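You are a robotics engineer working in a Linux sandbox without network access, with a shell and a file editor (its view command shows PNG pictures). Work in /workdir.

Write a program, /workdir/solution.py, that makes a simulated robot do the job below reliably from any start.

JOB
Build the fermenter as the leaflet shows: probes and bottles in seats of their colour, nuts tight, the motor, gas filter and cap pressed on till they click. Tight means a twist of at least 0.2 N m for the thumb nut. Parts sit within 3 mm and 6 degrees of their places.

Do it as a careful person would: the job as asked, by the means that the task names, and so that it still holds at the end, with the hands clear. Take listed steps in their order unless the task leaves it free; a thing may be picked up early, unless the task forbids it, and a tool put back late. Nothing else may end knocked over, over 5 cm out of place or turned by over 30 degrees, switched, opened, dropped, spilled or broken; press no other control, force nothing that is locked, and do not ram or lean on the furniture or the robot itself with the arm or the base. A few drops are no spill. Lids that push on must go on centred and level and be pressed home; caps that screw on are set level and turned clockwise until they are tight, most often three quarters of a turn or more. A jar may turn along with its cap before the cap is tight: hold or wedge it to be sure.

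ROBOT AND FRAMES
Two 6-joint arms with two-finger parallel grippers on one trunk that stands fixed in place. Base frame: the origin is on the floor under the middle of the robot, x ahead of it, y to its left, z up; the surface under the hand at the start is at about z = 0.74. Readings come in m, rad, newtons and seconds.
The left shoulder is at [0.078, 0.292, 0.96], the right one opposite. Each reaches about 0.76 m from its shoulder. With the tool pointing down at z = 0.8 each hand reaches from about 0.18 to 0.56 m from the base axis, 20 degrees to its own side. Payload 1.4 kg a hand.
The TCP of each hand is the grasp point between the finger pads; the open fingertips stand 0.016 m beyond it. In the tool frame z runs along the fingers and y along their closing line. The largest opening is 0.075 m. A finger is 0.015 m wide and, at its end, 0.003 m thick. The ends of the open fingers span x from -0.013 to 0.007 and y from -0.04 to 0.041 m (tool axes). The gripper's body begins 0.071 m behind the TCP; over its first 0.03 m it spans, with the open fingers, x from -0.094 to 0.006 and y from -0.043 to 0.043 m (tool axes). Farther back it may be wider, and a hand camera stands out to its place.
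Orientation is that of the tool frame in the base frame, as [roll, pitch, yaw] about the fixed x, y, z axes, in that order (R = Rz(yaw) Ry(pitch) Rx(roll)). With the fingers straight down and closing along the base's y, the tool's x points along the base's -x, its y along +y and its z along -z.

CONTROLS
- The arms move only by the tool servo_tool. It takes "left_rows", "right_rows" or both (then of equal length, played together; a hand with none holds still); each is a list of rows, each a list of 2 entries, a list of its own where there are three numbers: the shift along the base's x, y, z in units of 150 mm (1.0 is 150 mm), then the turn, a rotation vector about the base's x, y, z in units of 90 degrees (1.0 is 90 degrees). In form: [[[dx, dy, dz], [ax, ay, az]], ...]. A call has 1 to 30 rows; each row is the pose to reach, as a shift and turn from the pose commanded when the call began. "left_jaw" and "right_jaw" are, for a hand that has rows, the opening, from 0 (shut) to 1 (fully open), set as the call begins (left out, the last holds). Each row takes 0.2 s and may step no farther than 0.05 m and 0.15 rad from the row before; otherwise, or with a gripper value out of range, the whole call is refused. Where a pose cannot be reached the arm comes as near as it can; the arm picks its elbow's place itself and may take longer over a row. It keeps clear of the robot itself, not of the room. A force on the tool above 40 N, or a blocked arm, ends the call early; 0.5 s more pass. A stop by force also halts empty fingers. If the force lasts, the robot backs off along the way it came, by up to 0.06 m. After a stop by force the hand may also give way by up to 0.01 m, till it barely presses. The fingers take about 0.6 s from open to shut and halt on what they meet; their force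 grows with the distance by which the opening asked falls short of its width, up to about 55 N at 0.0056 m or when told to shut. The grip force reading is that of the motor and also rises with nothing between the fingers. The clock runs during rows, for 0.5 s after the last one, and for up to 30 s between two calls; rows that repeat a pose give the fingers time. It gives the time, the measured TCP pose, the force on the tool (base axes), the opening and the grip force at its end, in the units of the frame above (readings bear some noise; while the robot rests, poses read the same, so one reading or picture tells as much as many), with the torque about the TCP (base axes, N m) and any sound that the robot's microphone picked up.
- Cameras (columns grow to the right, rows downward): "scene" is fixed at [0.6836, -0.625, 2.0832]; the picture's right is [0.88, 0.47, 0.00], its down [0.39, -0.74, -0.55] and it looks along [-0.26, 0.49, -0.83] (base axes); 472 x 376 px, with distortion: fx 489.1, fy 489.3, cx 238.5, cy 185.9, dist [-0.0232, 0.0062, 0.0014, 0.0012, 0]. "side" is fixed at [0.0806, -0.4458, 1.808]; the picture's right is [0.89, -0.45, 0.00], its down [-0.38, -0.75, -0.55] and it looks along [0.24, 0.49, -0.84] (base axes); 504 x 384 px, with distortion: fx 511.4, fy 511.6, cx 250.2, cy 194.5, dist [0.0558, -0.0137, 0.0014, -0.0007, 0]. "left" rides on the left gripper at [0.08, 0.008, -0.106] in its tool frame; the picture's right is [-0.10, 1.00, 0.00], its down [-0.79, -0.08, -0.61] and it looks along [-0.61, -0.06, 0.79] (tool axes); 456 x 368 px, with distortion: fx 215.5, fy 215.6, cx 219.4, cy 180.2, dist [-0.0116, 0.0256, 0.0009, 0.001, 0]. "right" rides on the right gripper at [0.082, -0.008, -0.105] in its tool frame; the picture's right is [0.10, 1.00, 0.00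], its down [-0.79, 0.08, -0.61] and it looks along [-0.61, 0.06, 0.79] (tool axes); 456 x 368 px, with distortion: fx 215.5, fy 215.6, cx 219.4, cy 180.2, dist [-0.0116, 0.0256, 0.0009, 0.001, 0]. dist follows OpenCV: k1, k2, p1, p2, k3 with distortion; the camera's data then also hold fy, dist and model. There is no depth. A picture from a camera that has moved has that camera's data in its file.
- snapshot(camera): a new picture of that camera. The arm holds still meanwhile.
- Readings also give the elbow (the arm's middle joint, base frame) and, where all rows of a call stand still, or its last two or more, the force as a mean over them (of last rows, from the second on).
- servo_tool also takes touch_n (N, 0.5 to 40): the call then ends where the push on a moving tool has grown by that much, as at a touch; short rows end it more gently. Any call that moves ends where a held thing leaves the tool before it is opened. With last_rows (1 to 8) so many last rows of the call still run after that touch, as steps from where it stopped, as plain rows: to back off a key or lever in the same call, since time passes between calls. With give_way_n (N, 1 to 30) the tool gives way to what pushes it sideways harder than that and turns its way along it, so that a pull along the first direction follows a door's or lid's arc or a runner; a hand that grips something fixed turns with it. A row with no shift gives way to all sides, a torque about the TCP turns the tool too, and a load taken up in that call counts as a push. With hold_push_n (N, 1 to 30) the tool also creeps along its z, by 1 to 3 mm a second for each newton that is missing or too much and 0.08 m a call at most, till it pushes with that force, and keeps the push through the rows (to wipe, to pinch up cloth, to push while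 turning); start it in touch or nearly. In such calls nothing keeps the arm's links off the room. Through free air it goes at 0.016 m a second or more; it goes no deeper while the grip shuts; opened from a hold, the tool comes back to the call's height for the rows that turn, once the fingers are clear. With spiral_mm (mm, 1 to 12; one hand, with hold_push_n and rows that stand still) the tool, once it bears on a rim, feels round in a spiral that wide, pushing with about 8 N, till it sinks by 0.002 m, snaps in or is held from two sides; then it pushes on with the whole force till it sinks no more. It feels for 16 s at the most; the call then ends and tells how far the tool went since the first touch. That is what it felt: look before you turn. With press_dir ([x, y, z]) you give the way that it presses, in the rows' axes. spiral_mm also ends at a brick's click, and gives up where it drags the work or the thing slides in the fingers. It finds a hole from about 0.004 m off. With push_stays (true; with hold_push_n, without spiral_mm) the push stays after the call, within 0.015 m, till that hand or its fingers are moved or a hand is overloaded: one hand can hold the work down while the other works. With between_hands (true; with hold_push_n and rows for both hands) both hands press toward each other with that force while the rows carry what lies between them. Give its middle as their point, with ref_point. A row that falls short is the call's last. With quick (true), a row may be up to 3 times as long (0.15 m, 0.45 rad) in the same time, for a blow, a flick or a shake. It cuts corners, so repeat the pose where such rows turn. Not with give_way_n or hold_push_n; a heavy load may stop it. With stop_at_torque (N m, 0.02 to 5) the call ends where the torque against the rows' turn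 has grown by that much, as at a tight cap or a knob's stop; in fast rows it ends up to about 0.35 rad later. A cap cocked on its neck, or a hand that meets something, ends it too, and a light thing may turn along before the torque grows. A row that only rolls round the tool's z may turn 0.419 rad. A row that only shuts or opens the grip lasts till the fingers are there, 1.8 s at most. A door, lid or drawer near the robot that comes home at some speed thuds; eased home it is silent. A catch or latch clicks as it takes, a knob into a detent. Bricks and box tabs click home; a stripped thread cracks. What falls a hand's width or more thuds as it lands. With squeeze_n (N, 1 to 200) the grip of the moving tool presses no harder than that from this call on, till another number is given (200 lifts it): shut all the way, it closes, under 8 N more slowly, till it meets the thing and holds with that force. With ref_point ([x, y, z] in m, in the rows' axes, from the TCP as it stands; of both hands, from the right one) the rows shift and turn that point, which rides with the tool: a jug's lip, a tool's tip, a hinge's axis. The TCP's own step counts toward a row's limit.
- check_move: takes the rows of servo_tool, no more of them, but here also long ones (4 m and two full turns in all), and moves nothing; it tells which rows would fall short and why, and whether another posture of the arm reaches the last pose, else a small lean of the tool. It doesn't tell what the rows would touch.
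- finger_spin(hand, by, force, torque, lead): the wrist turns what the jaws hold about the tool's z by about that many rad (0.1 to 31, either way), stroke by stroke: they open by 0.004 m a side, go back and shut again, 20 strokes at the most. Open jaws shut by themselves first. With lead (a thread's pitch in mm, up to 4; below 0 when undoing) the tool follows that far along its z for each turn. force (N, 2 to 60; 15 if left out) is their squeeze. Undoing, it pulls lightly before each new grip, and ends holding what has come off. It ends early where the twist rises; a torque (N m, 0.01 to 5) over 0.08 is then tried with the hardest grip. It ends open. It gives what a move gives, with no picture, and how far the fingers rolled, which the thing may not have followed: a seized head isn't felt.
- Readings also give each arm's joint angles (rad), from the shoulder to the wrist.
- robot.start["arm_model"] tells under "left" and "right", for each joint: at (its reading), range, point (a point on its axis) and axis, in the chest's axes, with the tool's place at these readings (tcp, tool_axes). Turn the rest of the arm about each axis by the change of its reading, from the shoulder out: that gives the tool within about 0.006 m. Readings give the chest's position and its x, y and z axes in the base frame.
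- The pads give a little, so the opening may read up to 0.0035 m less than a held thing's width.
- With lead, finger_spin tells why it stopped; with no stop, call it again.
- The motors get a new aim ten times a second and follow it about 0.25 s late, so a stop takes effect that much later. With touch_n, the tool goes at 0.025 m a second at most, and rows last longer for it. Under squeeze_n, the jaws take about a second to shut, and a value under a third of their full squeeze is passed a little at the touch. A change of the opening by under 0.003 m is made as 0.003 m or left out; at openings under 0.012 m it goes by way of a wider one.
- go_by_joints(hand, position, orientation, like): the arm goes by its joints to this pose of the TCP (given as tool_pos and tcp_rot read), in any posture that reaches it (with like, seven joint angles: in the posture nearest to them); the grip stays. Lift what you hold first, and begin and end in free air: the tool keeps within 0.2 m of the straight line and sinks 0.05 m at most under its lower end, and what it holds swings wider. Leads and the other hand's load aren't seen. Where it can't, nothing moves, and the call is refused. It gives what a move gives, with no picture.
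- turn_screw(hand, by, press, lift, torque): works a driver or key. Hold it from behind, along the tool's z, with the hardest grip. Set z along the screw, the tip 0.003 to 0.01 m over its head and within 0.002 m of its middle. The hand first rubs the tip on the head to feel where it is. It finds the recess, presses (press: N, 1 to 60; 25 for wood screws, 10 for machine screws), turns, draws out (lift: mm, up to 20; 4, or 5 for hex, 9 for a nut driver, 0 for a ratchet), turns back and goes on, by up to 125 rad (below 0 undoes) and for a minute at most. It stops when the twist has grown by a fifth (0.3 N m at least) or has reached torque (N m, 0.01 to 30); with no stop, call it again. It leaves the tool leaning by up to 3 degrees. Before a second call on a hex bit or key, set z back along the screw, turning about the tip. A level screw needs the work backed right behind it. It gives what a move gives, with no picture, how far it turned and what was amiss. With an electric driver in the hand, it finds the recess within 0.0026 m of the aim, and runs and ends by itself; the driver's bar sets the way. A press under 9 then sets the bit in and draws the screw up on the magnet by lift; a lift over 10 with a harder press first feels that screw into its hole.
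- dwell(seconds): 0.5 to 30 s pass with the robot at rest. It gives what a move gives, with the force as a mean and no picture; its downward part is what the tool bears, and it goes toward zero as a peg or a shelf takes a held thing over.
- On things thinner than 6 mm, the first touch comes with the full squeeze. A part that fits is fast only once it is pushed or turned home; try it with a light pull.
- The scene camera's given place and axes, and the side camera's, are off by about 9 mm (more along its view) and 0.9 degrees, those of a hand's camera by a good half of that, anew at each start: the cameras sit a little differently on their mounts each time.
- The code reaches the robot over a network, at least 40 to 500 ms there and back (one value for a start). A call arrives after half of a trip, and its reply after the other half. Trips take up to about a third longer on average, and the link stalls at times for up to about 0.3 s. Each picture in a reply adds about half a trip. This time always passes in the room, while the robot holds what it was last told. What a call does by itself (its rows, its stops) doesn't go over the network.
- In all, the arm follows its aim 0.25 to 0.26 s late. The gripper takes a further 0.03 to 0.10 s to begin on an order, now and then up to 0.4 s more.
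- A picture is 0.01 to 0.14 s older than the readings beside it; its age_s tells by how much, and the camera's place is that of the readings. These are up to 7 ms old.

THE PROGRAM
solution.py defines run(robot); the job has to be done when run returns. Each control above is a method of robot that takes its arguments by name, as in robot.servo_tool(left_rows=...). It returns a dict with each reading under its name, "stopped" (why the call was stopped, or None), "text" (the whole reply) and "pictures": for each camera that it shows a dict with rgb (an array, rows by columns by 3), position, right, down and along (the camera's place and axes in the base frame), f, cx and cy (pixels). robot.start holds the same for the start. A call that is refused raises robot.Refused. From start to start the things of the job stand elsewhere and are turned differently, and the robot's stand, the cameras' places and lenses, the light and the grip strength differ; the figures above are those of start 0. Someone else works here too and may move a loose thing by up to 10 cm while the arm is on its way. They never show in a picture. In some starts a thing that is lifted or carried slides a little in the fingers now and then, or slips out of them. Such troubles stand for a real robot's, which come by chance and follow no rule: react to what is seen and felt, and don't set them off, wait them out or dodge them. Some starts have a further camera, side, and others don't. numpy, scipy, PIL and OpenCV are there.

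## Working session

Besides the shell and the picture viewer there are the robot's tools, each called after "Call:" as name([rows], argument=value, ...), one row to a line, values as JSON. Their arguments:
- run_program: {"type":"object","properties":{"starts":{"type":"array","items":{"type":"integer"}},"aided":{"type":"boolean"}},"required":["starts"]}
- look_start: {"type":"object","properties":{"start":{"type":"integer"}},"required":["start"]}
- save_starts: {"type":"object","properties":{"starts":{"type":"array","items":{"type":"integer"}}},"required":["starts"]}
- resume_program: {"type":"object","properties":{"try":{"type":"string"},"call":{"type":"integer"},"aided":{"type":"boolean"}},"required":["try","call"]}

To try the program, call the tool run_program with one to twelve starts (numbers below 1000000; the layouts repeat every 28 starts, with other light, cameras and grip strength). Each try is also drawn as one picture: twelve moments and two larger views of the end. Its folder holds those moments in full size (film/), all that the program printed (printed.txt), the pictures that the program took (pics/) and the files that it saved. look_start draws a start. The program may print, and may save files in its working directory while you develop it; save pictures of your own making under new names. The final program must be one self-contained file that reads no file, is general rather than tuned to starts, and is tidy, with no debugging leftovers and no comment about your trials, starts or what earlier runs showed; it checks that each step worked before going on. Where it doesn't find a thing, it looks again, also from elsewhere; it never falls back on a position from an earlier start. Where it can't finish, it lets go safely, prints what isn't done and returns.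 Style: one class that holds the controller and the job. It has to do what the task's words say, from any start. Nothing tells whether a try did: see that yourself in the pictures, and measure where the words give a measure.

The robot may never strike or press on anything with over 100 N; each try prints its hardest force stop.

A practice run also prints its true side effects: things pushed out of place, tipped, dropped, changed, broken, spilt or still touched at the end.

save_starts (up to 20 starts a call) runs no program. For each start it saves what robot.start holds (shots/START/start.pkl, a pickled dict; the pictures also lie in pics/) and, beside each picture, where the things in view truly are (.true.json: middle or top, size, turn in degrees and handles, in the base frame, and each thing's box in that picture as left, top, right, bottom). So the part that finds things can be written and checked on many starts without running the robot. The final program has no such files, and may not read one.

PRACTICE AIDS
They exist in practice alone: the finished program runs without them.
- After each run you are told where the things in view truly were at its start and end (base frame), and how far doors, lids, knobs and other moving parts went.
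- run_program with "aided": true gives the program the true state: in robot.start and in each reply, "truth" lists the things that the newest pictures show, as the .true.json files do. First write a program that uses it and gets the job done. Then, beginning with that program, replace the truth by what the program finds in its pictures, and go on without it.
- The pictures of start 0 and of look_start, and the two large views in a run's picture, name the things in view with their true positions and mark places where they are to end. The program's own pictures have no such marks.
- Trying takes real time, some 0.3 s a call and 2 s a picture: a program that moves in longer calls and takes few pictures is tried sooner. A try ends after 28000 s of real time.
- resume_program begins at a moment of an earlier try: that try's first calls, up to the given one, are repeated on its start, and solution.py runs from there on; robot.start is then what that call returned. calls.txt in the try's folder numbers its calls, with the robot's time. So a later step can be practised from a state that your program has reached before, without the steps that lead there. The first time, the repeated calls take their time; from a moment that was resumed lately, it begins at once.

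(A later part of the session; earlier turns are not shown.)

```bash
cd /workdir && cat src/i_job.py
```

```text
    # ------------------------------------------------------------ planning

    def named(self, name):
        return next(thing for thing in self.things if thing.name == name)

    def home_berth(self, thing):
        part = thing.part
        return make_berth(self.named(part.parent), part.seat, part.gates, part.clear, home=True)

    def rack_berths(self, thing):
        taken = [other.local[1, 3] for other in self.parts if other.known and other.parent is self.rack]
        holes = [hole * MM for hole in ([WIDE_HOLE] if thing.name == "stirrer" else RACK_HOLES)]
        gates = [(height, RACK_TOP * MM) for height, _ in thing.part.gates]
        return [make_berth(self.rack, (0, hole, RACK_TOP * MM - thing.part.hangs), gates)
                for hole in holes if all(abs(hole - y) > 20 * MM for y in taken)]

    def table_berths(self, thing, reliefs):
        """Free places on the table: some between the arms and some near the thing."""
        seats = self.random.uniform((-0.16, -0.55, 0), (0.2, 0.55, 0), (1500, 3))
        spots, radius = apply(frame_of(self.base), seats), thing.shape.high[0]
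        rim = np.array([(*polar(radius * share, angle), 0) for share in (0.5, 1) for angle in range(0, 360, 30)])
        free = heights_at(reliefs[..., -1], spots[:, None] + rim).max(1) < TABLE_Z + MM
        free &= seats[:, 0] - radius > -0.18
        shared = np.max([length(spots - arm.chain.points[0]) for arm in self.arms], 0)
        berths = []
        for distance, count in ((shared, 10), (length(spots - frame_of(thing)[:3, 3]), 5)):
            for _ in range(count):
                if free.any():
                    seat = seats[np.where(free, distance, np.inf).argmin()]
                    free &= length(seats - seat) > 0.04
                    berths.append(make_berth(self.base, seat))
        return berths

    def handling_costs(self, arm, frame, holds, spins, rise, opening, reliefs):
        """The cost of holding a part at a pose and above it, for each hold and each spin about its axis."""
        tools = (frame @ hinge(UP, spins) @ holds[:, None]).reshape(-1, 4, 4)
        costs = np.zeros(len(tools))
        for lift in (rise, 0, rise / 2):
            left = np.isfinite(costs)
            if left.any():
                costs[left] = np.maximum(costs[left], self.awkwardness(arm, lifted(tools[left], lift), opening, reliefs))
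        return costs.reshape(len(holds), -1)

    def berthing_costs(self, arm, thing, berth, holds, reliefs):
        spins = SPINS[:1] if berth.home and thing.name == "head" else SPINS
        opening = thing.part.width + thing.part.release
        drop = thing.part.drop * berth.home
        return self.handling_costs(arm, raised(frame_of(berth), 2 * drop), holds, spins, berth.rise - 2 * drop, opening, reliefs)

    def rise_from_rest(self, thing):
        """How far a thing has to be lifted to come clear of where it rests."""
        frame = frame_of(thing)
        if thing.parent is self.rack:
            return thing.part.hangs + 12 * MM
        home = self.home_berth(thing)
        if length((frame - frame_of(home))[:2, 3]) < 10 * MM:
            return home.rise
        return 40 * MM

    def plan(self, thing):
        """The arm, the hold, its spin and the berth for a thing's next move: home, or where it can be taken anew."""
        part, frame, reliefs = thing.part, frame_of(thing), self.reliefs(thing)
        spins, opening = SPINS[:1] if thing.name == "head" else SPINS, part.width + part.spare
        holds, drawbacks = grips(part, frame[2, 2] < 0.7)
        takes = [drawbacks[:, None] + self.handling_costs(arm, frame, holds, spins, self.rise_from_rest(thing), opening,
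                                                          reliefs) for arm in self.arms]

        def best_move(berth):
            costs = np.array(takes)
            for arm, cost in zip(self.arms, costs):
                usable = np.isfinite(cost).any(1)
                if usable.any():
                    cost[usable] += self.berthing_costs(arm, thing, berth, holds[usable], reliefs).min(1)[:, None]
            side, hold, spin = np.unravel_index(costs.argmin(), costs.shape)
            return Record(cost=costs.min(), arm=self.arms[side], hold=holds[hold], spin=spins[spin], berth=berth)

        home = self.home_berth(thing)
        best = best_move(home)
        if best.cost > DETOUR_COST + 3:
            anew, drawbacks = grips(part, False)
            onward = [drawbacks + self.berthing_costs(arm, thing, home, anew, reliefs).min(1) for arm in self.arms]
            for berth in self.rack_berths(thing) if part.hangs else self.table_berths(thing, reliefs):
                if best.cost < np.min(takes) + np.min(onward) + DETOUR_COST:
                    break
                move = best_move(berth)
                move.cost += DETOUR_COST + min(
                    (self.handling_costs(arm, frame_of(berth), anew, spins, berth.rise, opening, reliefs).min(1) + cost).min()
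                    for arm, cost in zip(self.arms, onward))
                best = min(best, move, key=lambda move: move.cost)
        require(np.isfinite(best.cost), "no arm can take it")
        return best

    # ------------------------------------------------------------ taking and putting

    def take(self, arm, thing, hold, spin):
        part, rise = thing.part, self.rise_from_rest(thing)

        def goal(lift=0.0):
            return lifted(frame_of(thing) @ hinge(UP, spin) @ hold, lift)

        def miss(tool):
            return apply(tool - goal(), PINCH)[:2]

        over = apply(frame_of(thing), thing.shape.skin)[:, 2].max() - apply(goal(), PINCH)[2] + 14 * MM
        self.travel(arm, goal(over + 25 * MM), part.width + part.spare)
        self.look(arm)
        require(thing.seen, "it is not where it was")
        if part.spare < 10 * MM:
            self.slide(arm, goal(over + 3 * MM))
            self.look(arm)
            self.steer(arm, miss, 0.5 * MM)
        self.slide(arm, goal(), 7 * MM)
        self.steer(arm, miss, 0.8 * MM)
        self.set_jaws(arm, 0, part.squeeze)
        require(-4.5 * MM < arm.opening - part.width < 3 * MM and arm.opening > 0.7 * MM, "the fingers missed it")
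        slip = pose(-PINCH) @ inverse(frame_of(arm.tool)) @ goal() @ pose(PINCH)
        local = pose(PINCH + slip[:3, 3] * (1, 0, 1), rotation_vector(slip) * (0, 1, 0)) @ pose(-PINCH) @ inverse(hold)
        pinch = inverse(local) @ pose(PINCH)
        self.attach(thing, arm.tool, local, doubt(0.7, 25, pinch))
        arm.held, thing.play = thing, doubt((3, 0.5, 3), (30, 90, 30), pinch)
        self.slide(arm, lifted(frame_of(arm.tool), rise), 15 * MM, free=False)

    def check_hold(self, arm):
        require(arm.opening > max(arm.held.part.width - 5 * MM, 0.7 * MM), "it slipped out of the fingers")
        self.look(arm)

    def put(self, arm, berth):
        thing, part = arm.held, arm.held.part
        self.check_hold(arm)
        costs = self.berthing_costs(arm, thing, berth, inverse(thing.local)[None], self.reliefs())[0]
        require(np.isfinite(costs.min()), "it can't be put there as it is held")
        berth.spin = SPINS[costs.argmin()]
        self.travel(arm, self.tool_over(berth, thing, berth.rise))
        self.check_hold(arm)
        for height, entry in berth.gates:
            self.enter(arm, berth, height, entry)
        drop = part.drop * berth.home
        self.slide(arm, self.tool_over(berth, thing, drop), 8 * MM, free=False)
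        if not drop:
            self.press(arm, part.push if berth.home else 2)
            require(self.place_in(berth, thing)[2] < 2.5 * MM, "it did not go all the way down")
        self.let_go(arm, berth.parent)

    def tool_over(self, berth, thing, lift):
        return frame_of(berth) @ pose(UP * lift, UP * berth.spin) @ inverse(thing.local)

    def place_in(self, berth, thing):
        return (inverse(frame_of(berth)) @ frame_of(thing))[:3, 3]

    def enter(self, arm, berth, height, entry):
        """Gets the held part through a narrow place. The wrist aims it, then the shoulder alone dips it, since
        the other joints stick exactly where they are. If it lands on the rim, places around are tried."""
        thing = arm.held
        keyed = berth.home and thing.name == "head"

        def miss(tool):
            place = inverse(frame_of(berth)) @ tool @ thing.local
            landing = apply(place, UP * height) - sweep * (place[2, 3] - entry) / sweep[2]
            return np.r_[landing[:2] - aside, [0.08 * rotation_vector(place)[2]] * keyed]

        for count, aside in enumerate(TRIALS):
            self.slide(arm, self.tool_over(berth, thing, entry + 5 * MM))
            if self.place_in(berth, thing)[2] < entry + 1.5 * MM:
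                self.slide(arm, self.tool_over(berth, thing, entry + 8 * MM))
            sweep = joint_rates(arm.chain, arm.joints, apply(thing.local, UP * height))[SHOULDER, :3]
            if count % 3 < 2 - (count > 2):
                self.steer(arm, miss, 0.6 * MM, WRIST[:2 + keyed])
                self.check_hold(arm)
            self.steer(arm, miss, 0.2 * MM, WRIST[:2 + keyed])
            self.dip(arm, (entry - 7 * MM - self.place_in(berth, thing)[2]) / sweep[2])
            if self.place_in(berth, thing)[2] < entry - 2.5 * MM:
                return
        raise RuntimeError("it would not go in")

    def dip(self, arm, angle):
        aims = np.tile(arm.joints + self.bias(arm, arm.joints), (6, 1))
        aims[:, SHOULDER] += arm.lag[0, SHOULDER] + angle * np.array([0.3, 0.6, 0.8, 1, 1, 1])
        self.play(arm, aims)

    def press(self, arm, force):
        """Pushes the held part straight down, harder and harder up to a force. Returns whether it clicked."""
        for push in np.linspace(0, force, int(force / 9) + 2)[1:]:
            rates = joint_rates(arm.chain, arm.joints, PINCH)
            ways = np.clip(np.linalg.solve(rates.T, (0, 0, -1, 0, 0, 0)), -1, 1)
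            aim = arm.joints + self.bias(arm, arm.joints, push) + ways * np.where(ways > 0, *arm.lag)
            clicked = "click" in self.play(arm, [*np.linspace(arm.aim, aim, 4)[1:], aim])
            if clicked:
                break
        self.play(arm, np.linspace(arm.aim, arm.joints, 3)[1:])
        return clicked

    def let_go(self, arm, parent):
        thing, part = arm.held, arm.held.part
        local = inverse(frame_of(parent)) @ frame_of(thing)
        self.set_jaws(arm, part.width + part.release)
        if part.drop:
            local = raised(local, -part.drop)
        arm.held, thing.play = None, doubt(3, (30, 30, 30 * (thing.name == "head")), pose(UP * part.pinch))
        self.attach(thing, parent, local, thing.play / 4)
        self.slide(arm, raised(frame_of(arm.tool), thing.shape.height - part.pinch + 35 * MM), free=False)
        self.look(arm)

    def plan_stroke(self, nut):
        """The arm, the hold and a long clockwise run of spins by which a nut can be turned."""
        holds, drawbacks = grips(nut.part, False)
        reliefs, strokes, counts = self.reliefs(nut), [], np.arange(1, 13)
        for arm in self.arms:
            for hold, drawback, costs in zip(holds, drawbacks,
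                                             self.berthing_costs(arm, nut, self.home_berth(nut), holds, reliefs)):
                for first, spin in enumerate(SPINS):
                    cost = np.maximum.accumulate(np.roll(costs, -first))[counts] + drawback / 2 + 60 / counts + arm.parked
                    strokes.append(Record(cost=cost.min(), arm=arm, hold=hold,
                                          spins=spin + SPINS[counts[cost.argmin()]::-1]))
        best = min(strokes, key=lambda stroke: stroke.cost)
        require(np.isfinite(best.cost), "no arm can turn it")
        return best

    def turn(self, arm, path, opening, **options):
        """Sets the fingers, then sweeps quickly through some joint angles."""
        ways = np.clip(np.gradient(path, axis=0) / 0.0008, -1, 1)
        aims = path + ways * np.where(ways > 0, *arm.lag)
        self.play(arm, [arm.joints, arm.joints, *aims, aims[-1], aims[-1]], opening, quick=True, **options)

    def run_down(self, nut, angle):
        stroke, berth = self.plan_stroke(nut), self.home_berth(nut)
        arm, opening = stroke.arm, nut.part.width + 12 * MM
        say('stroke',arm.name,stroke.cost,att(stroke.hold),stroke.spins[[0,-1]]/DEG)
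        count = int(np.ceil(angle / np.ptp(stroke.spins)))
        spins = stroke.spins.mean() + np.linspace(0.5, -0.5, int(angle / count / 0.3) + 2) * angle / count

        def tools():
            return raised(frame_of(berth), self.place_in(berth, nut)[2]) @ hinge(UP, spins) @ stroke.hold

        self.travel(arm, raised(tools()[0], 30 * MM), opening)
        self.look(arm)
        self.slide(arm, tools()[0], 7 * MM)
        for left in range(count)[::-1]:
            e=apply(frame_of(arm.tool) - tools()[0], PINCH)
            self.turn(arm, self.joints_for(arm, tools()), 0, squeeze_n=15)
            say('turned', e*1e3,(arm.aim-arm.joints)*1e3, arm_state(arm), D.reply[arm.name+'_finger_force'])
            nut.local = raised(nut.local, -1.25 * MM * angle / count / (2 * np.pi))
            if left:
                self.turn(arm, self.joints_for(arm, tools()[::-1]), opening, squeeze_n=200)
        self.set_jaws(arm, opening)
        self.slide(arm, raised(frame_of(arm.tool), 30 * MM), free=False)
        self.look(arm); say(tr(self,nut))

    def twist(self, nut, torque, most):
        stroke, berth = self.plan_stroke(nut), self.home_berth(nut)
        arm, opening = stroke.arm, nut.part.width + 12 * MM

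        def tool(spin):
            return raised(frame_of(berth), self.place_in(berth, nut)[2]) @ hinge(UP, stroke.spins.mean()+most/2-spin) @ stroke.hold

        self.travel(arm, raised(tool(0), 30 * MM), opening)
        self.look(arm)
        self.slide(arm, tool(0), 7 * MM)
        self.set_jaws(arm, 0)
        q=arm.joints; off=q-self.joints_for(arm,tool(0))
        for a in np.arange(0.025,most,0.025):
            t=self.play(arm,[self.joints_for(arm,tool(a))+off]*3)
            m=-np.array(arm.moment)@forward(arm.chain,arm.joints)[:3,2]
            say('twist',f'{a*1e3:.0f}',(arm.aim-arm.joints)*1e3,f'{m:.2f}',arm_state(arm))
            if m>torque or 'crack' in t: break
        self.set_jaws(arm, opening)
        self.slide(arm, raised(frame_of(arm.tool), 30 * MM), free=False)
        self.look(arm); say(tr(self,nut)); say(tr(self,self.parts[3]))

    # ------------------------------------------------------------ the job

    def fit(self, thing):
        while not thing.done:
            move = self.plan(thing)
            self.take(move.arm, thing, move.hold, move.spin)
            self.put(move.arm, move.berth)
            thing.done = move.berth.home
        if thing.name == "nut":
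            self.run_down(thing, 5 * 2 * np.pi)
        if thing is self.parts[6]:
            dump(self,'stateT.pkl'); say('==== TW')
            tw(self)

    def prepare(self):
        for arm in self.arms:
            self.fall_in_step(arm)
            tool = frame_of(arm.tool)
            if tool[2, 3] < 0.98:
                self.slide(arm, raised(tool, 0.99 - tool[2, 3]), 25 * MM)
        for arm in self.arms:
            self.calibrate(arm)
        self.locate(self.rack)
        self.locate(self.leaflet)
        self.survey(frame_of(self.base)[:3, 3], (0.33, 0.62))

    def assemble(self):
        for thing in self.parts:
            self.fit(thing)

    def build(self):
        self.prepare()
        self.assemble()


def run(robot):
    Builder(robot).build()
```

```bash
cd /workdir && cat dev.py dev2.py cfg.py fake.py mk.sh ed.py cl.py lay.py
```

```text
# ================= development wrapper
import pickle, time, traceback, sys, os
np.set_printoptions(precision=1, suppress=True, linewidth=200)
cv2.setNumThreads(1)
TRUE={'vessel':'culture vessel','cage':'baffle cage','ring':'sealing ring','head':'fermenter head','nut':'thumb nut','stirrer':'stirrer','green tube':'green gas tube','black tube':'black sampling tube','blue probe':'blue acidity probe','yellow probe':'yellow temperature probe','motor':'stirrer motor','condenser':'red condenser','filter':'gas filter','acid bottle':'acid bottle','alkali bottle':'alkali bottle','vial':'inoculum vial'}
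D=Record(calls=0,pics=0,t=0,fits=[],log=None,last=None,reply=None,depth=0)
def say(*a):
    print(f'[{D.calls} p{D.pics} {D.t:.0f}s c{time.process_time():.0f}]'+' '*D.depth,*a,file=D.log,flush=True)
class Spy:
    def __init__(s,r): s.r=r; s.start=r.start; s.Refused=r.Refused
    def __getattr__(s,n):
        def f(**k):
            D.calls+=1
            try: o=getattr(s.r,n)(**k)
            except s.Refused as e: say('REFUSED',n,e); raise
            D.t=o.get('time_s',D.t)
            if n=='snapshot': D.pics+=1; D.last=o
            else:
                D.reply=o
                odd=[(x,o[x]) for x in o if not x.startswith(('left_','right_','chest','left joints allow','right joints allow')) and x not in('text','time_s','pictures','truth') and o[x] is not None]
                if odd: say('REPLY',str(odd)[:300])
                pickle.dump((D.calls,n,k,{x:v for x,v in o.items() if x not in('pictures','text')}),D.cf); D.cf.flush()
            return o
        return f
def patch(name):
    def deco(g):
        old=getattr(Builder,name,None)
        if old: setattr(Builder,name,lambda s,*a,**k:g(old,s,*a,**k))
    return deco
@patch('observe')
def _(old,s,arm,view,thing,*a,**k):
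    f0=frame_of(thing); c0=view.camera; sp=s.spread_in_view(arm,thing,f0)[1]
    fit=old(s,arm,view,thing,*a,**k); D.fits.append(dict(name=thing.name,i=s.things.index(thing),f0=f0,c0=c0,spread=sp,play=thing.play,fit=fit)); return fit
@patch('look')
def _(old,s,arm,*a,**k):
    D.fits=[]
    try: return old(s,arm,*a,**k)
    finally:
        p=dict(D.last['pictures'][arm.name]); p['rgb']=cv2.imencode('.png',np.asarray(p['rgb'],np.uint8))[1]
        pickle.dump(dict(n=D.pics,call=D.calls,arm=arm.name,pic=p,camera=frame_of(arm.camera),tool=frame_of(arm.tool),opening=arm.opening,joints=arm.joints,held=arm.held and s.things.index(arm.held),things=[(t.name,frame_of(t),t.known) for t in s.things],fits=D.fits,truth=D.last.get('truth')),D.lf); D.lf.flush()
        say('look',arm.name[0],' '.join(f"{f['name'][:6]}:{f['fit'].support:.2f}/{f['fit'].evidence:.0f}/{getattr(f['fit'],'shift',0):.1f}" for f in D.fits if f['fit'].evidence))
@patch('weigh')
def _(old,s,thing,*a):
    r=old(s,thing,*a); D.w.append(f'{r[0]:.2f}@{r[1][0,3]*1e3:.0f},{r[1][1,3]*1e3:.0f}'); return r
@patch('locate')
def _(old,s,thing,*a,**k):
    D.w=[]; r=old(s,thing,*a,**k); c=apply(frame_of(thing),(0,0,thing.shape.height/2))
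    e=[c-np.array(t['centre']) for t in D.truth if t['name']==TRUE.get(thing.name)]
    say('locate',thing.name,r,*D.w,'err',min(e,key=length)*1e3 if e and r else ''); return r
def dump(s,name):
    d=dict(s.__dict__); d.pop('robot'); d['views']=[]; pickle.dump((d,D.calls,D.pics),open(name,'wb'))
#DEV2
def run(robot):
    D.log=open('log.txt','w'); D.lf=open('looks.pkl','wb'); D.cf=open('calls.pkl','wb')
    st=int(os.getcwd().split('start')[-1].split('_')[0]); D.start=st; sys.path.append('/workdir'); from lay import truth; D.truth=truth(st%28)
    D.B=np.array([t for t in D.truth if 'yellow' in t['name']][0]['centre'])+(-.10025,.24835,-.09)
    try:
        if robot.start.get('time_s',1)>0.5:
            s=Builder.__new__(Builder); d,D.calls,D.pics=pickle.load(open(open('/workdir/resume.txt').read().strip(),'rb')); s.__dict__.update(d); s.robot=Spy(robot)
            for t,p in zip(s.parts,LEAFLET): t.part=p
            for t in s.things: t.shape=SHAPES[t.name]
            resumed(s)
        else:
            s=Builder(Spy(robot)); s.build()
    except SystemExit: pass
    except Exception: say(traceback.format_exc()); print(traceback.format_exc()[-700:])
    import resource; say('END mem',resource.getrusage(0).ru_maxrss//1000)
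def tr(s,thing):
    T=[t for t in (D.last.get('truth') or []) if t['name']==TRUE.get(thing.name)]
    if not T: return ''
    c=apply(frame_of(thing),(0,0,thing.shape.height/2)); t=min(T,key=lambda t:length(c-t['centre']))
    return f"TRUE {(np.array(t['handles'][0] if thing.name=='head' and 0 else t['centre'])-D.B)*1e3} z {np.array(t['foot_top_z'])*1e3-740} tilt {t['tilt']} yaw {t['yaw']} est {apply(inverse(frame_of(s.base)),c)*1e3}"
def att(T): z=T[:3,2]; return f'{T[:3,3]*1e3} tilt {np.arccos(-z[2])/DEG:.0f} hd {np.arctan2(-T[0,1],T[1,1])/DEG:.0f}'
def six(T): return f'{T[:3,3]*1e3}{rotation_vector(T)*1e3}'
def arm_state(a): return f'op {a.opening*1e3:.1f} F {np.array(a.force)} M {a.moment}'
@patch('survey')
def _(old,s,*a):
    r=old(s,*a)
    for a in s.arms: say(a.name,'off',a.offsets*1e3,'stand',(apply(a.stand.local,a.chain.points[0])-a.chain.points[0])*1e3,rotation_vector(a.stand.local)*1e3,'flange',six(a.flange.local),'lag',a.lag.ravel()*1e3)
    say('base',six(frame_of(s.base)),'rack',s.rack.local[:3,3]*1e3,'leaflet',six(s.leaflet.local)); return r
@patch('fit')
def _(old,s,thing):
    if thing.done: return
    i=s.parts.index(thing); dump(s,f'state{i}.pkl'); say('==== STEP',i,thing.name)
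    if i>=STOP: raise SystemExit
    return old(s,thing)
@patch('plan')
def _(old,s,thing,*a):
    m=old(s,thing,*a); say('plan',m.arm.name,f'cost {m.cost:.1f}',att(frame_of(thing)@hinge(UP,m.spin)@m.hold),'home' if m.berth.home else frame_of(m.berth)[:3,3]*1e3); return m
@patch('slide')
def _(old,s,arm,goal,*a,**k):
    r=old(s,arm,goal,*a,**k); say(' slide err',(frame_of(arm.tool)-goal)[:3,3]*1e3,arm_state(arm)); return r
@patch('cross')
def _(old,s,arm,goal,*a,**k):
    r=old(s,arm,goal,*a,**k); say(' cross',arm.name[0],att(goal),'err',(frame_of(arm.tool)-goal)[:3,3]*1e3); return r
@patch('steer')
def _(old,s,arm,miss,*a,**k):
    m=miss(frame_of(arm.tool)); c=D.calls; r=old(s,arm,miss,*a,**k); say(' steer',m*1e3,'->',miss(frame_of(arm.tool))*1e3,D.calls-c); return r
@patch('set_jaws')
def _(old,s,arm,*a,**k):
    r=old(s,arm,*a,**k); say(' jaws',a[:1],arm_state(arm),D.reply[arm.name+'_finger_force']); return r
@patch('put')
def _(old,s,arm,berth,*a): D.berth=berth; return old(s,arm,berth,*a)
def inb(s,t): P=inverse(frame_of(D.berth))@frame_of(t); return f'in berth {P[:3,3]*1e3} axis {P[:2,2]*1e3}'
@patch('dip')
def _(old,s,arm,*a):
    q=arm.joints; r=old(s,arm,*a); say(' dip',inb(s,arm.held),'gates',np.array([e for _,e in D.berth.gates])*1e3,'dq',(arm.joints-q)*1e3,arm_state(arm)); return r
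@patch('press')
def _(old,s,arm,*a):
    r=old(s,arm,*a); say(' press',a,r,inb(s,arm.held) if arm.held else '',arm_state(arm)); return r
@patch('check_hold')
def _(old,s,arm,*a):
    t=arm.held; l=t.local; r=old(s,arm,*a); say(' hold moved',six(pose(-PINCH)@t.local@inverse(l)@pose(PINCH)),tr(s,t)); return r
@patch('let_go')
def _(old,s,arm,*a):
    t=arm.held; r=old(s,arm,*a); say(' LET GO',t.name,t.seen,inb(s,t),tr(s,t)); return r
def resumed(s): s.assemble()
STOP=19
def tw(s):
    for tq,most in ((.25,.7),(.25,.7),(.35,.7)):
        for n in s.parts[4:7]: s.twist(n,tq,most)
    if D.start==14: s.twist(s.parts[6],3,1.0)
"""offline planner smoke test: fake.py 'range(28)'"""
import os; os.environ["OPENBLAS_NUM_THREADS"]="1"
import sys,pickle,time,traceback
from prog import *
from lay import truth
np.set_printoptions(precision=1,suppress=True,linewidth=200)
TRUE={'vessel':'culture vessel','cage':'baffle cage','ring':'sealing ring','head':'fermenter head','nut':'thumb nut','stirrer':'stirrer','green tube':'green gas tube','black tube':'black sampling tube','blue probe':'blue acidity probe','yellow probe':'yellow temperature probe','motor':'stirrer motor','condenser':'red condenser','filter':'gas filter','acid bottle':'acid bottle','alkali bottle':'alkali bottle','vial':'inoculum vial'}
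class Fake:
    class Refused(Exception): pass
    def __init__(s,st):
        s.start=pickle.load(open(f'shots/{st}/start.pkl','rb')); s.ch={h:make_chain(s.start['arm_model'][h],s.start['chest position']) for h in HANDS}
        s.q={h:s.ch[h].at.copy() for h in HANDS}; s.aim=dict(s.q); s.op={h:.075 for h in HANDS}; s.t=0; s.n=0; s.m=0
    def reply(s):
        o=dict(stopped=None,text='click',time_s=s.t); s.n+=1
        for h in HANDS:
            T=forward(s.ch[h],s.q[h]); o.update({h+'_tool_pos':T[:3,3],h+'_tcp_rot':Rotation.from_matrix(T[:3,:3]).as_euler('xyz'),h+'_joint angles':np.insert(s.q[h],2,0),h+'_opening':s.op[h],h+'_ft_force':[0,0,0],h+'_moment':[0,0,0]})
        return o
    def go_by_joints(s,hand,position,orientation,like=None):
        s.aim[hand]=backward(s.ch[hand],pose(position,Rotation.from_euler('xyz',orientation).as_matrix())); return s.reply()
    def servo_tool(s,**k):
        for h in HANDS:
            if h+'_rows' in k:
                T0=P=forward(s.ch[h],s.aim[h]); assert 1<=len(k[h+'_rows'])<=30
                for d,w in k[h+'_rows']:
                    T=pose(T0[:3,3]+np.array(d)*.15,pose(turn=np.array(w)*np.pi/2)[:3,:3]@T0[:3,:3]); S=inverse(P)@T; P=T; m=3 if k.get('quick') else 1
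                    assert length(S[:3,3])<=.05*m and length(rotation_vector(S))<=.15*m
                    s.aim[h]=backward(s.ch[h],T); s.q[h]=np.clip(s.q[h],s.aim[h]-FRICTION_LAG,s.aim[h]+FRICTION_LAG); s.t+=.2
                if h+'_jaw' in k: s.op[h]=k[h+'_jaw']*.075 or s.width
        s.t+=.8; return s.reply()
class B(Builder):
    pics=0; worst=0
    def look(s,arm,*a,**k):
        s.pics+=1
        for t in s.things: t.seen=True; t.missed=False
    def bias(s,arm,joints,*a,**k): return 0*joints
    def press(s,*a): return True
    def tighten(s,thing): s.note+=s.tight_note(thing)
    def tight_note(s,thing):
        if not hasattr(s,'plan_stroke'): return ''
        m=s.plan_stroke(thing); return f'T{m.arm.name[0]}{m.angle/DEG:.0f}'
    def glide(s,arm,path,stride,opening=None,*a,**k):
        if stride>.03:
            h=s.hazard(arm,even_rows(arm.chain,[arm.joints,*path],.01),max(arm.opening,opening or 0),s.reliefs(),True).max()
            if h>=20: s.note+=f'!{h:.0f}'
        return super().glide(arm,path,stride,opening,*a,**k)
    def plan(s,thing,*a):
        s.robot.width=thing.part.width; s.note+=' '+thing.name[:3]; m=super().plan(thing,*a); s.note+=f"{m.arm.name[0].upper()}{np.arccos(-m.hold[2,2])/DEG:.0f}:{m.cost:.0f}{'' if m.berth.home else '>'}"; return m
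def setup(st):
    b=B(Fake(st)); b.note=''; T=truth(st); B0=np.array([t for t in T if 'yellow' in t['name']][0]['centre'])+(-.10025,.24835,-.09)
    b.base.local=pose(B0); b.attach(b.rack,b.base,pose((.10025,-.24835,0)),0); b.attach(b.leaflet,b.base,pose((.245,.07 if st!=3 and max(t['centre'][0]-B0[0] for t in T if t['centre'][1]>B0[1])<.2 else 0,0)),0)
    b.base.known=b.rack.known=b.leaflet.known=True
    for p in sorted(b.parts,key=lambda p:p.name in('motor','cap','filter')):
        t=next((t for t in T if t['name']==TRUE.get(p.name)),None)
        if t:
            T.remove(t); F=pose((*t['centre'][:2],t['foot_top_z'][0]))
            if p.name=='head': F=F@hinge(UP,(t['yaw']+90)*DEG)@pose((-.0136,0,0))
            if t['tilt']>45: F=F@hinge(UP,1.)@p.part.lies[0]
        else:
            R=b.reliefs()[...,-1]
            while 1:
                F=pose(B0+b.random.uniform((-.17,-.5,0),(.2,.1,0)))
                if heights_at(R,F[:3,3]+np.array([[.015,0,0],[-.015,0,0],[0,.015,0],[0,-.015,0]])).max()<.741: break
        par=b.rack if F[2,3]>.75 and F[2,2]>.9 else b.base; b.attach(p,par,inverse(frame_of(par))@F,0); p.known=True
    return b
if __name__=='__main__':
  for st in eval(sys.argv[1]):
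    b=setup(st); t0=time.time()
    for p in b.parts:
        try: b.fit(p)
        except RuntimeError as e:
            b.note+=f' FAIL({e})'; h=b.home_berth(p); b.attach(p,h.parent,h.local,0); p.done=True
            for a in b.arms: a.held=None
    print(st,frame_of(b.base)[:2,3]*1e3,f'{b.robot.t:.0f}s {b.robot.n}c {b.pics}p cpu{time.time()-t0:.0f}',b.note,flush=True)
cd /workdir; cat src/*.py > prog.py
if [ "$1" = dev ]; then (echo 'import os; os.environ["OPENBLAS_NUM_THREADS"]="1"'; cat prog.py dev.py dev2.py cfg.py) > solution.py; else cp prog.py solution.py; fi
python -c "import solution"
import re,glob
def find(key):
    r=[p for p in sorted(glob.glob('/workdir/src/*.py')) if key in open(p).read()]
    assert len(r)==1,(key,r); return r[0]
def rep(a,b,n=1):
    p=find(a); s=open(p).read(); assert s.count(a)==n,(a,s.count(a)); open(p,'w').write(s.replace(a,b))
def span(name,ind):
    key=f'\n{ind}def {name}('; p=find(key); s=open(p).read(); a=s.index(key)+1
    m=re.search(r'\n\n+'+(' {0,4}' if ind else '')+r'\S',s[a:]); b=a+m.start()+1 if m else len(s)
    return p,s,a,b
def put(code,after=None):
    """replace (or insert after) functions"""
    code=code.strip('\n'); ind='    ' if code.startswith(' ') else ''
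    for part in re.split(r'\n\n+(?='+ind+'def )',code):
        name=re.match(r'\s*def (\w+)',part).group(1)
        try: p,s,a,b=span(name,ind); s=s[:a]+part+'\n'+s[b:]
        except AssertionError: p,s,a,b=span(after,ind); s=s[:b]+('\n' if ind else '\n\n')+part+'\n'+s[b:]
        open(p,'w').write(s); after=name
def cut(name,ind='    '):
    p,s,a,b=span(name,ind); open(p,'w').write(s[:a].rstrip('\n')+'\n'+s[b:])
import pickle,glob
from prog import *
np.set_printoptions(precision=1,suppress=True,linewidth=200)
def calls(run,nd=9):
    d=glob.glob(f'runs/{run}')[0]; st=int(d.split('start')[-1]); f=open(d+'/calls.pkl','rb')
    try: S=pickle.load(open(d+'/start.pkl','rb'))
    except Exception: S=pickle.load(open(f'shots/{st}/start.pkl','rb'))
    ch={h:make_chain(S['arm_model'][h],S['chest position']) for h in HANDS}; aim={}; q={}; out=[]; t=0
    while 1:
        try: n,name,k,o=pickle.load(f)
        except Exception: return out
        for h in HANDS:
            T=pose(o[h+'_tool_pos'],Rotation.from_euler('xyz',o[h+'_tcp_rot']).as_matrix()); j=np.array(o[h+'_joint angles'])[JOINTS]; j+=np.clip(backward(ch[h],T)-j,-.006,.006)
            if name=='go_by_joints' and k['hand']==h: aim[h]=pose(k['position'],Rotation.from_euler('xyz',k['orientation']).as_matrix())
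            if h+'_rows' in k and h in aim:
                A=np.array([pose(aim[h][:3,3]+np.array(s)*.15,pose(turn=np.array(w)*np.pi/2)[:3,:3]@aim[h][:3,:3]) for s,w in np.round(k[h+"_rows"],nd)]); aim[h]=A[-1]
                out.append(Record(n=n,h=h,chain=ch[h],aims=backward(ch[h],A),q0=q[h],q=j,o=o,k=k,dt=o['time_s']-t))
            q[h]=j
        t=o['time_s']
import json,glob,numpy as np
def truth(s):
    T=[]
    for f in glob.glob(f'/workdir/shots/{s}/pics/*.true.json'):
        for t in json.load(open(f))['things']:
            if not any(u['name']==t['name'] and u['centre']==t['centre'] for u in T): T.append(t)
    return T
if __name__=='__main__':
    import cv2
    im=np.full((420,1700,3),255,np.uint8)
    for s in range(28):
        T=truth(s); Y=[t for t in T if 'yellow' in t['name']][0]['centre']; B=np.array(Y[:2])+(-.10025,.24835)
        for t in T:
            c={'cul':(255,0,0),'baf':(128,128,128),'sea':(0,0,255),'fer':(0,160,0),'sti':(255,0,255)}.get(t['name'][:3],(0,0,0))
            if any(k in t['name'] for k in('probe','tube','cond')): continue
            x,y=t['centre'][:2]
            cv2.circle(im,(int(450-y*500),int(420-x*500)),2,c,-1); cv2.circle(im,(int(1280-(y-B[1])*500),int(420-(x-B[0]+.38)*500)),2,c,-1)
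    cv2.rectangle(im,(450-420,420-390),(450+330,420-75),(0,200,200)); cv2.rectangle(im,(1280-67,420-239),(1280+67,420-146),(0,200,200))
    cv2.imwrite('v/a.png',im)
    for s in range(12): print(s, sorted((t['name'],t['centre']) for t in truth(s))[:1], sorted((t['name'],t['centre']) for t in truth(s+28))[:1])
```

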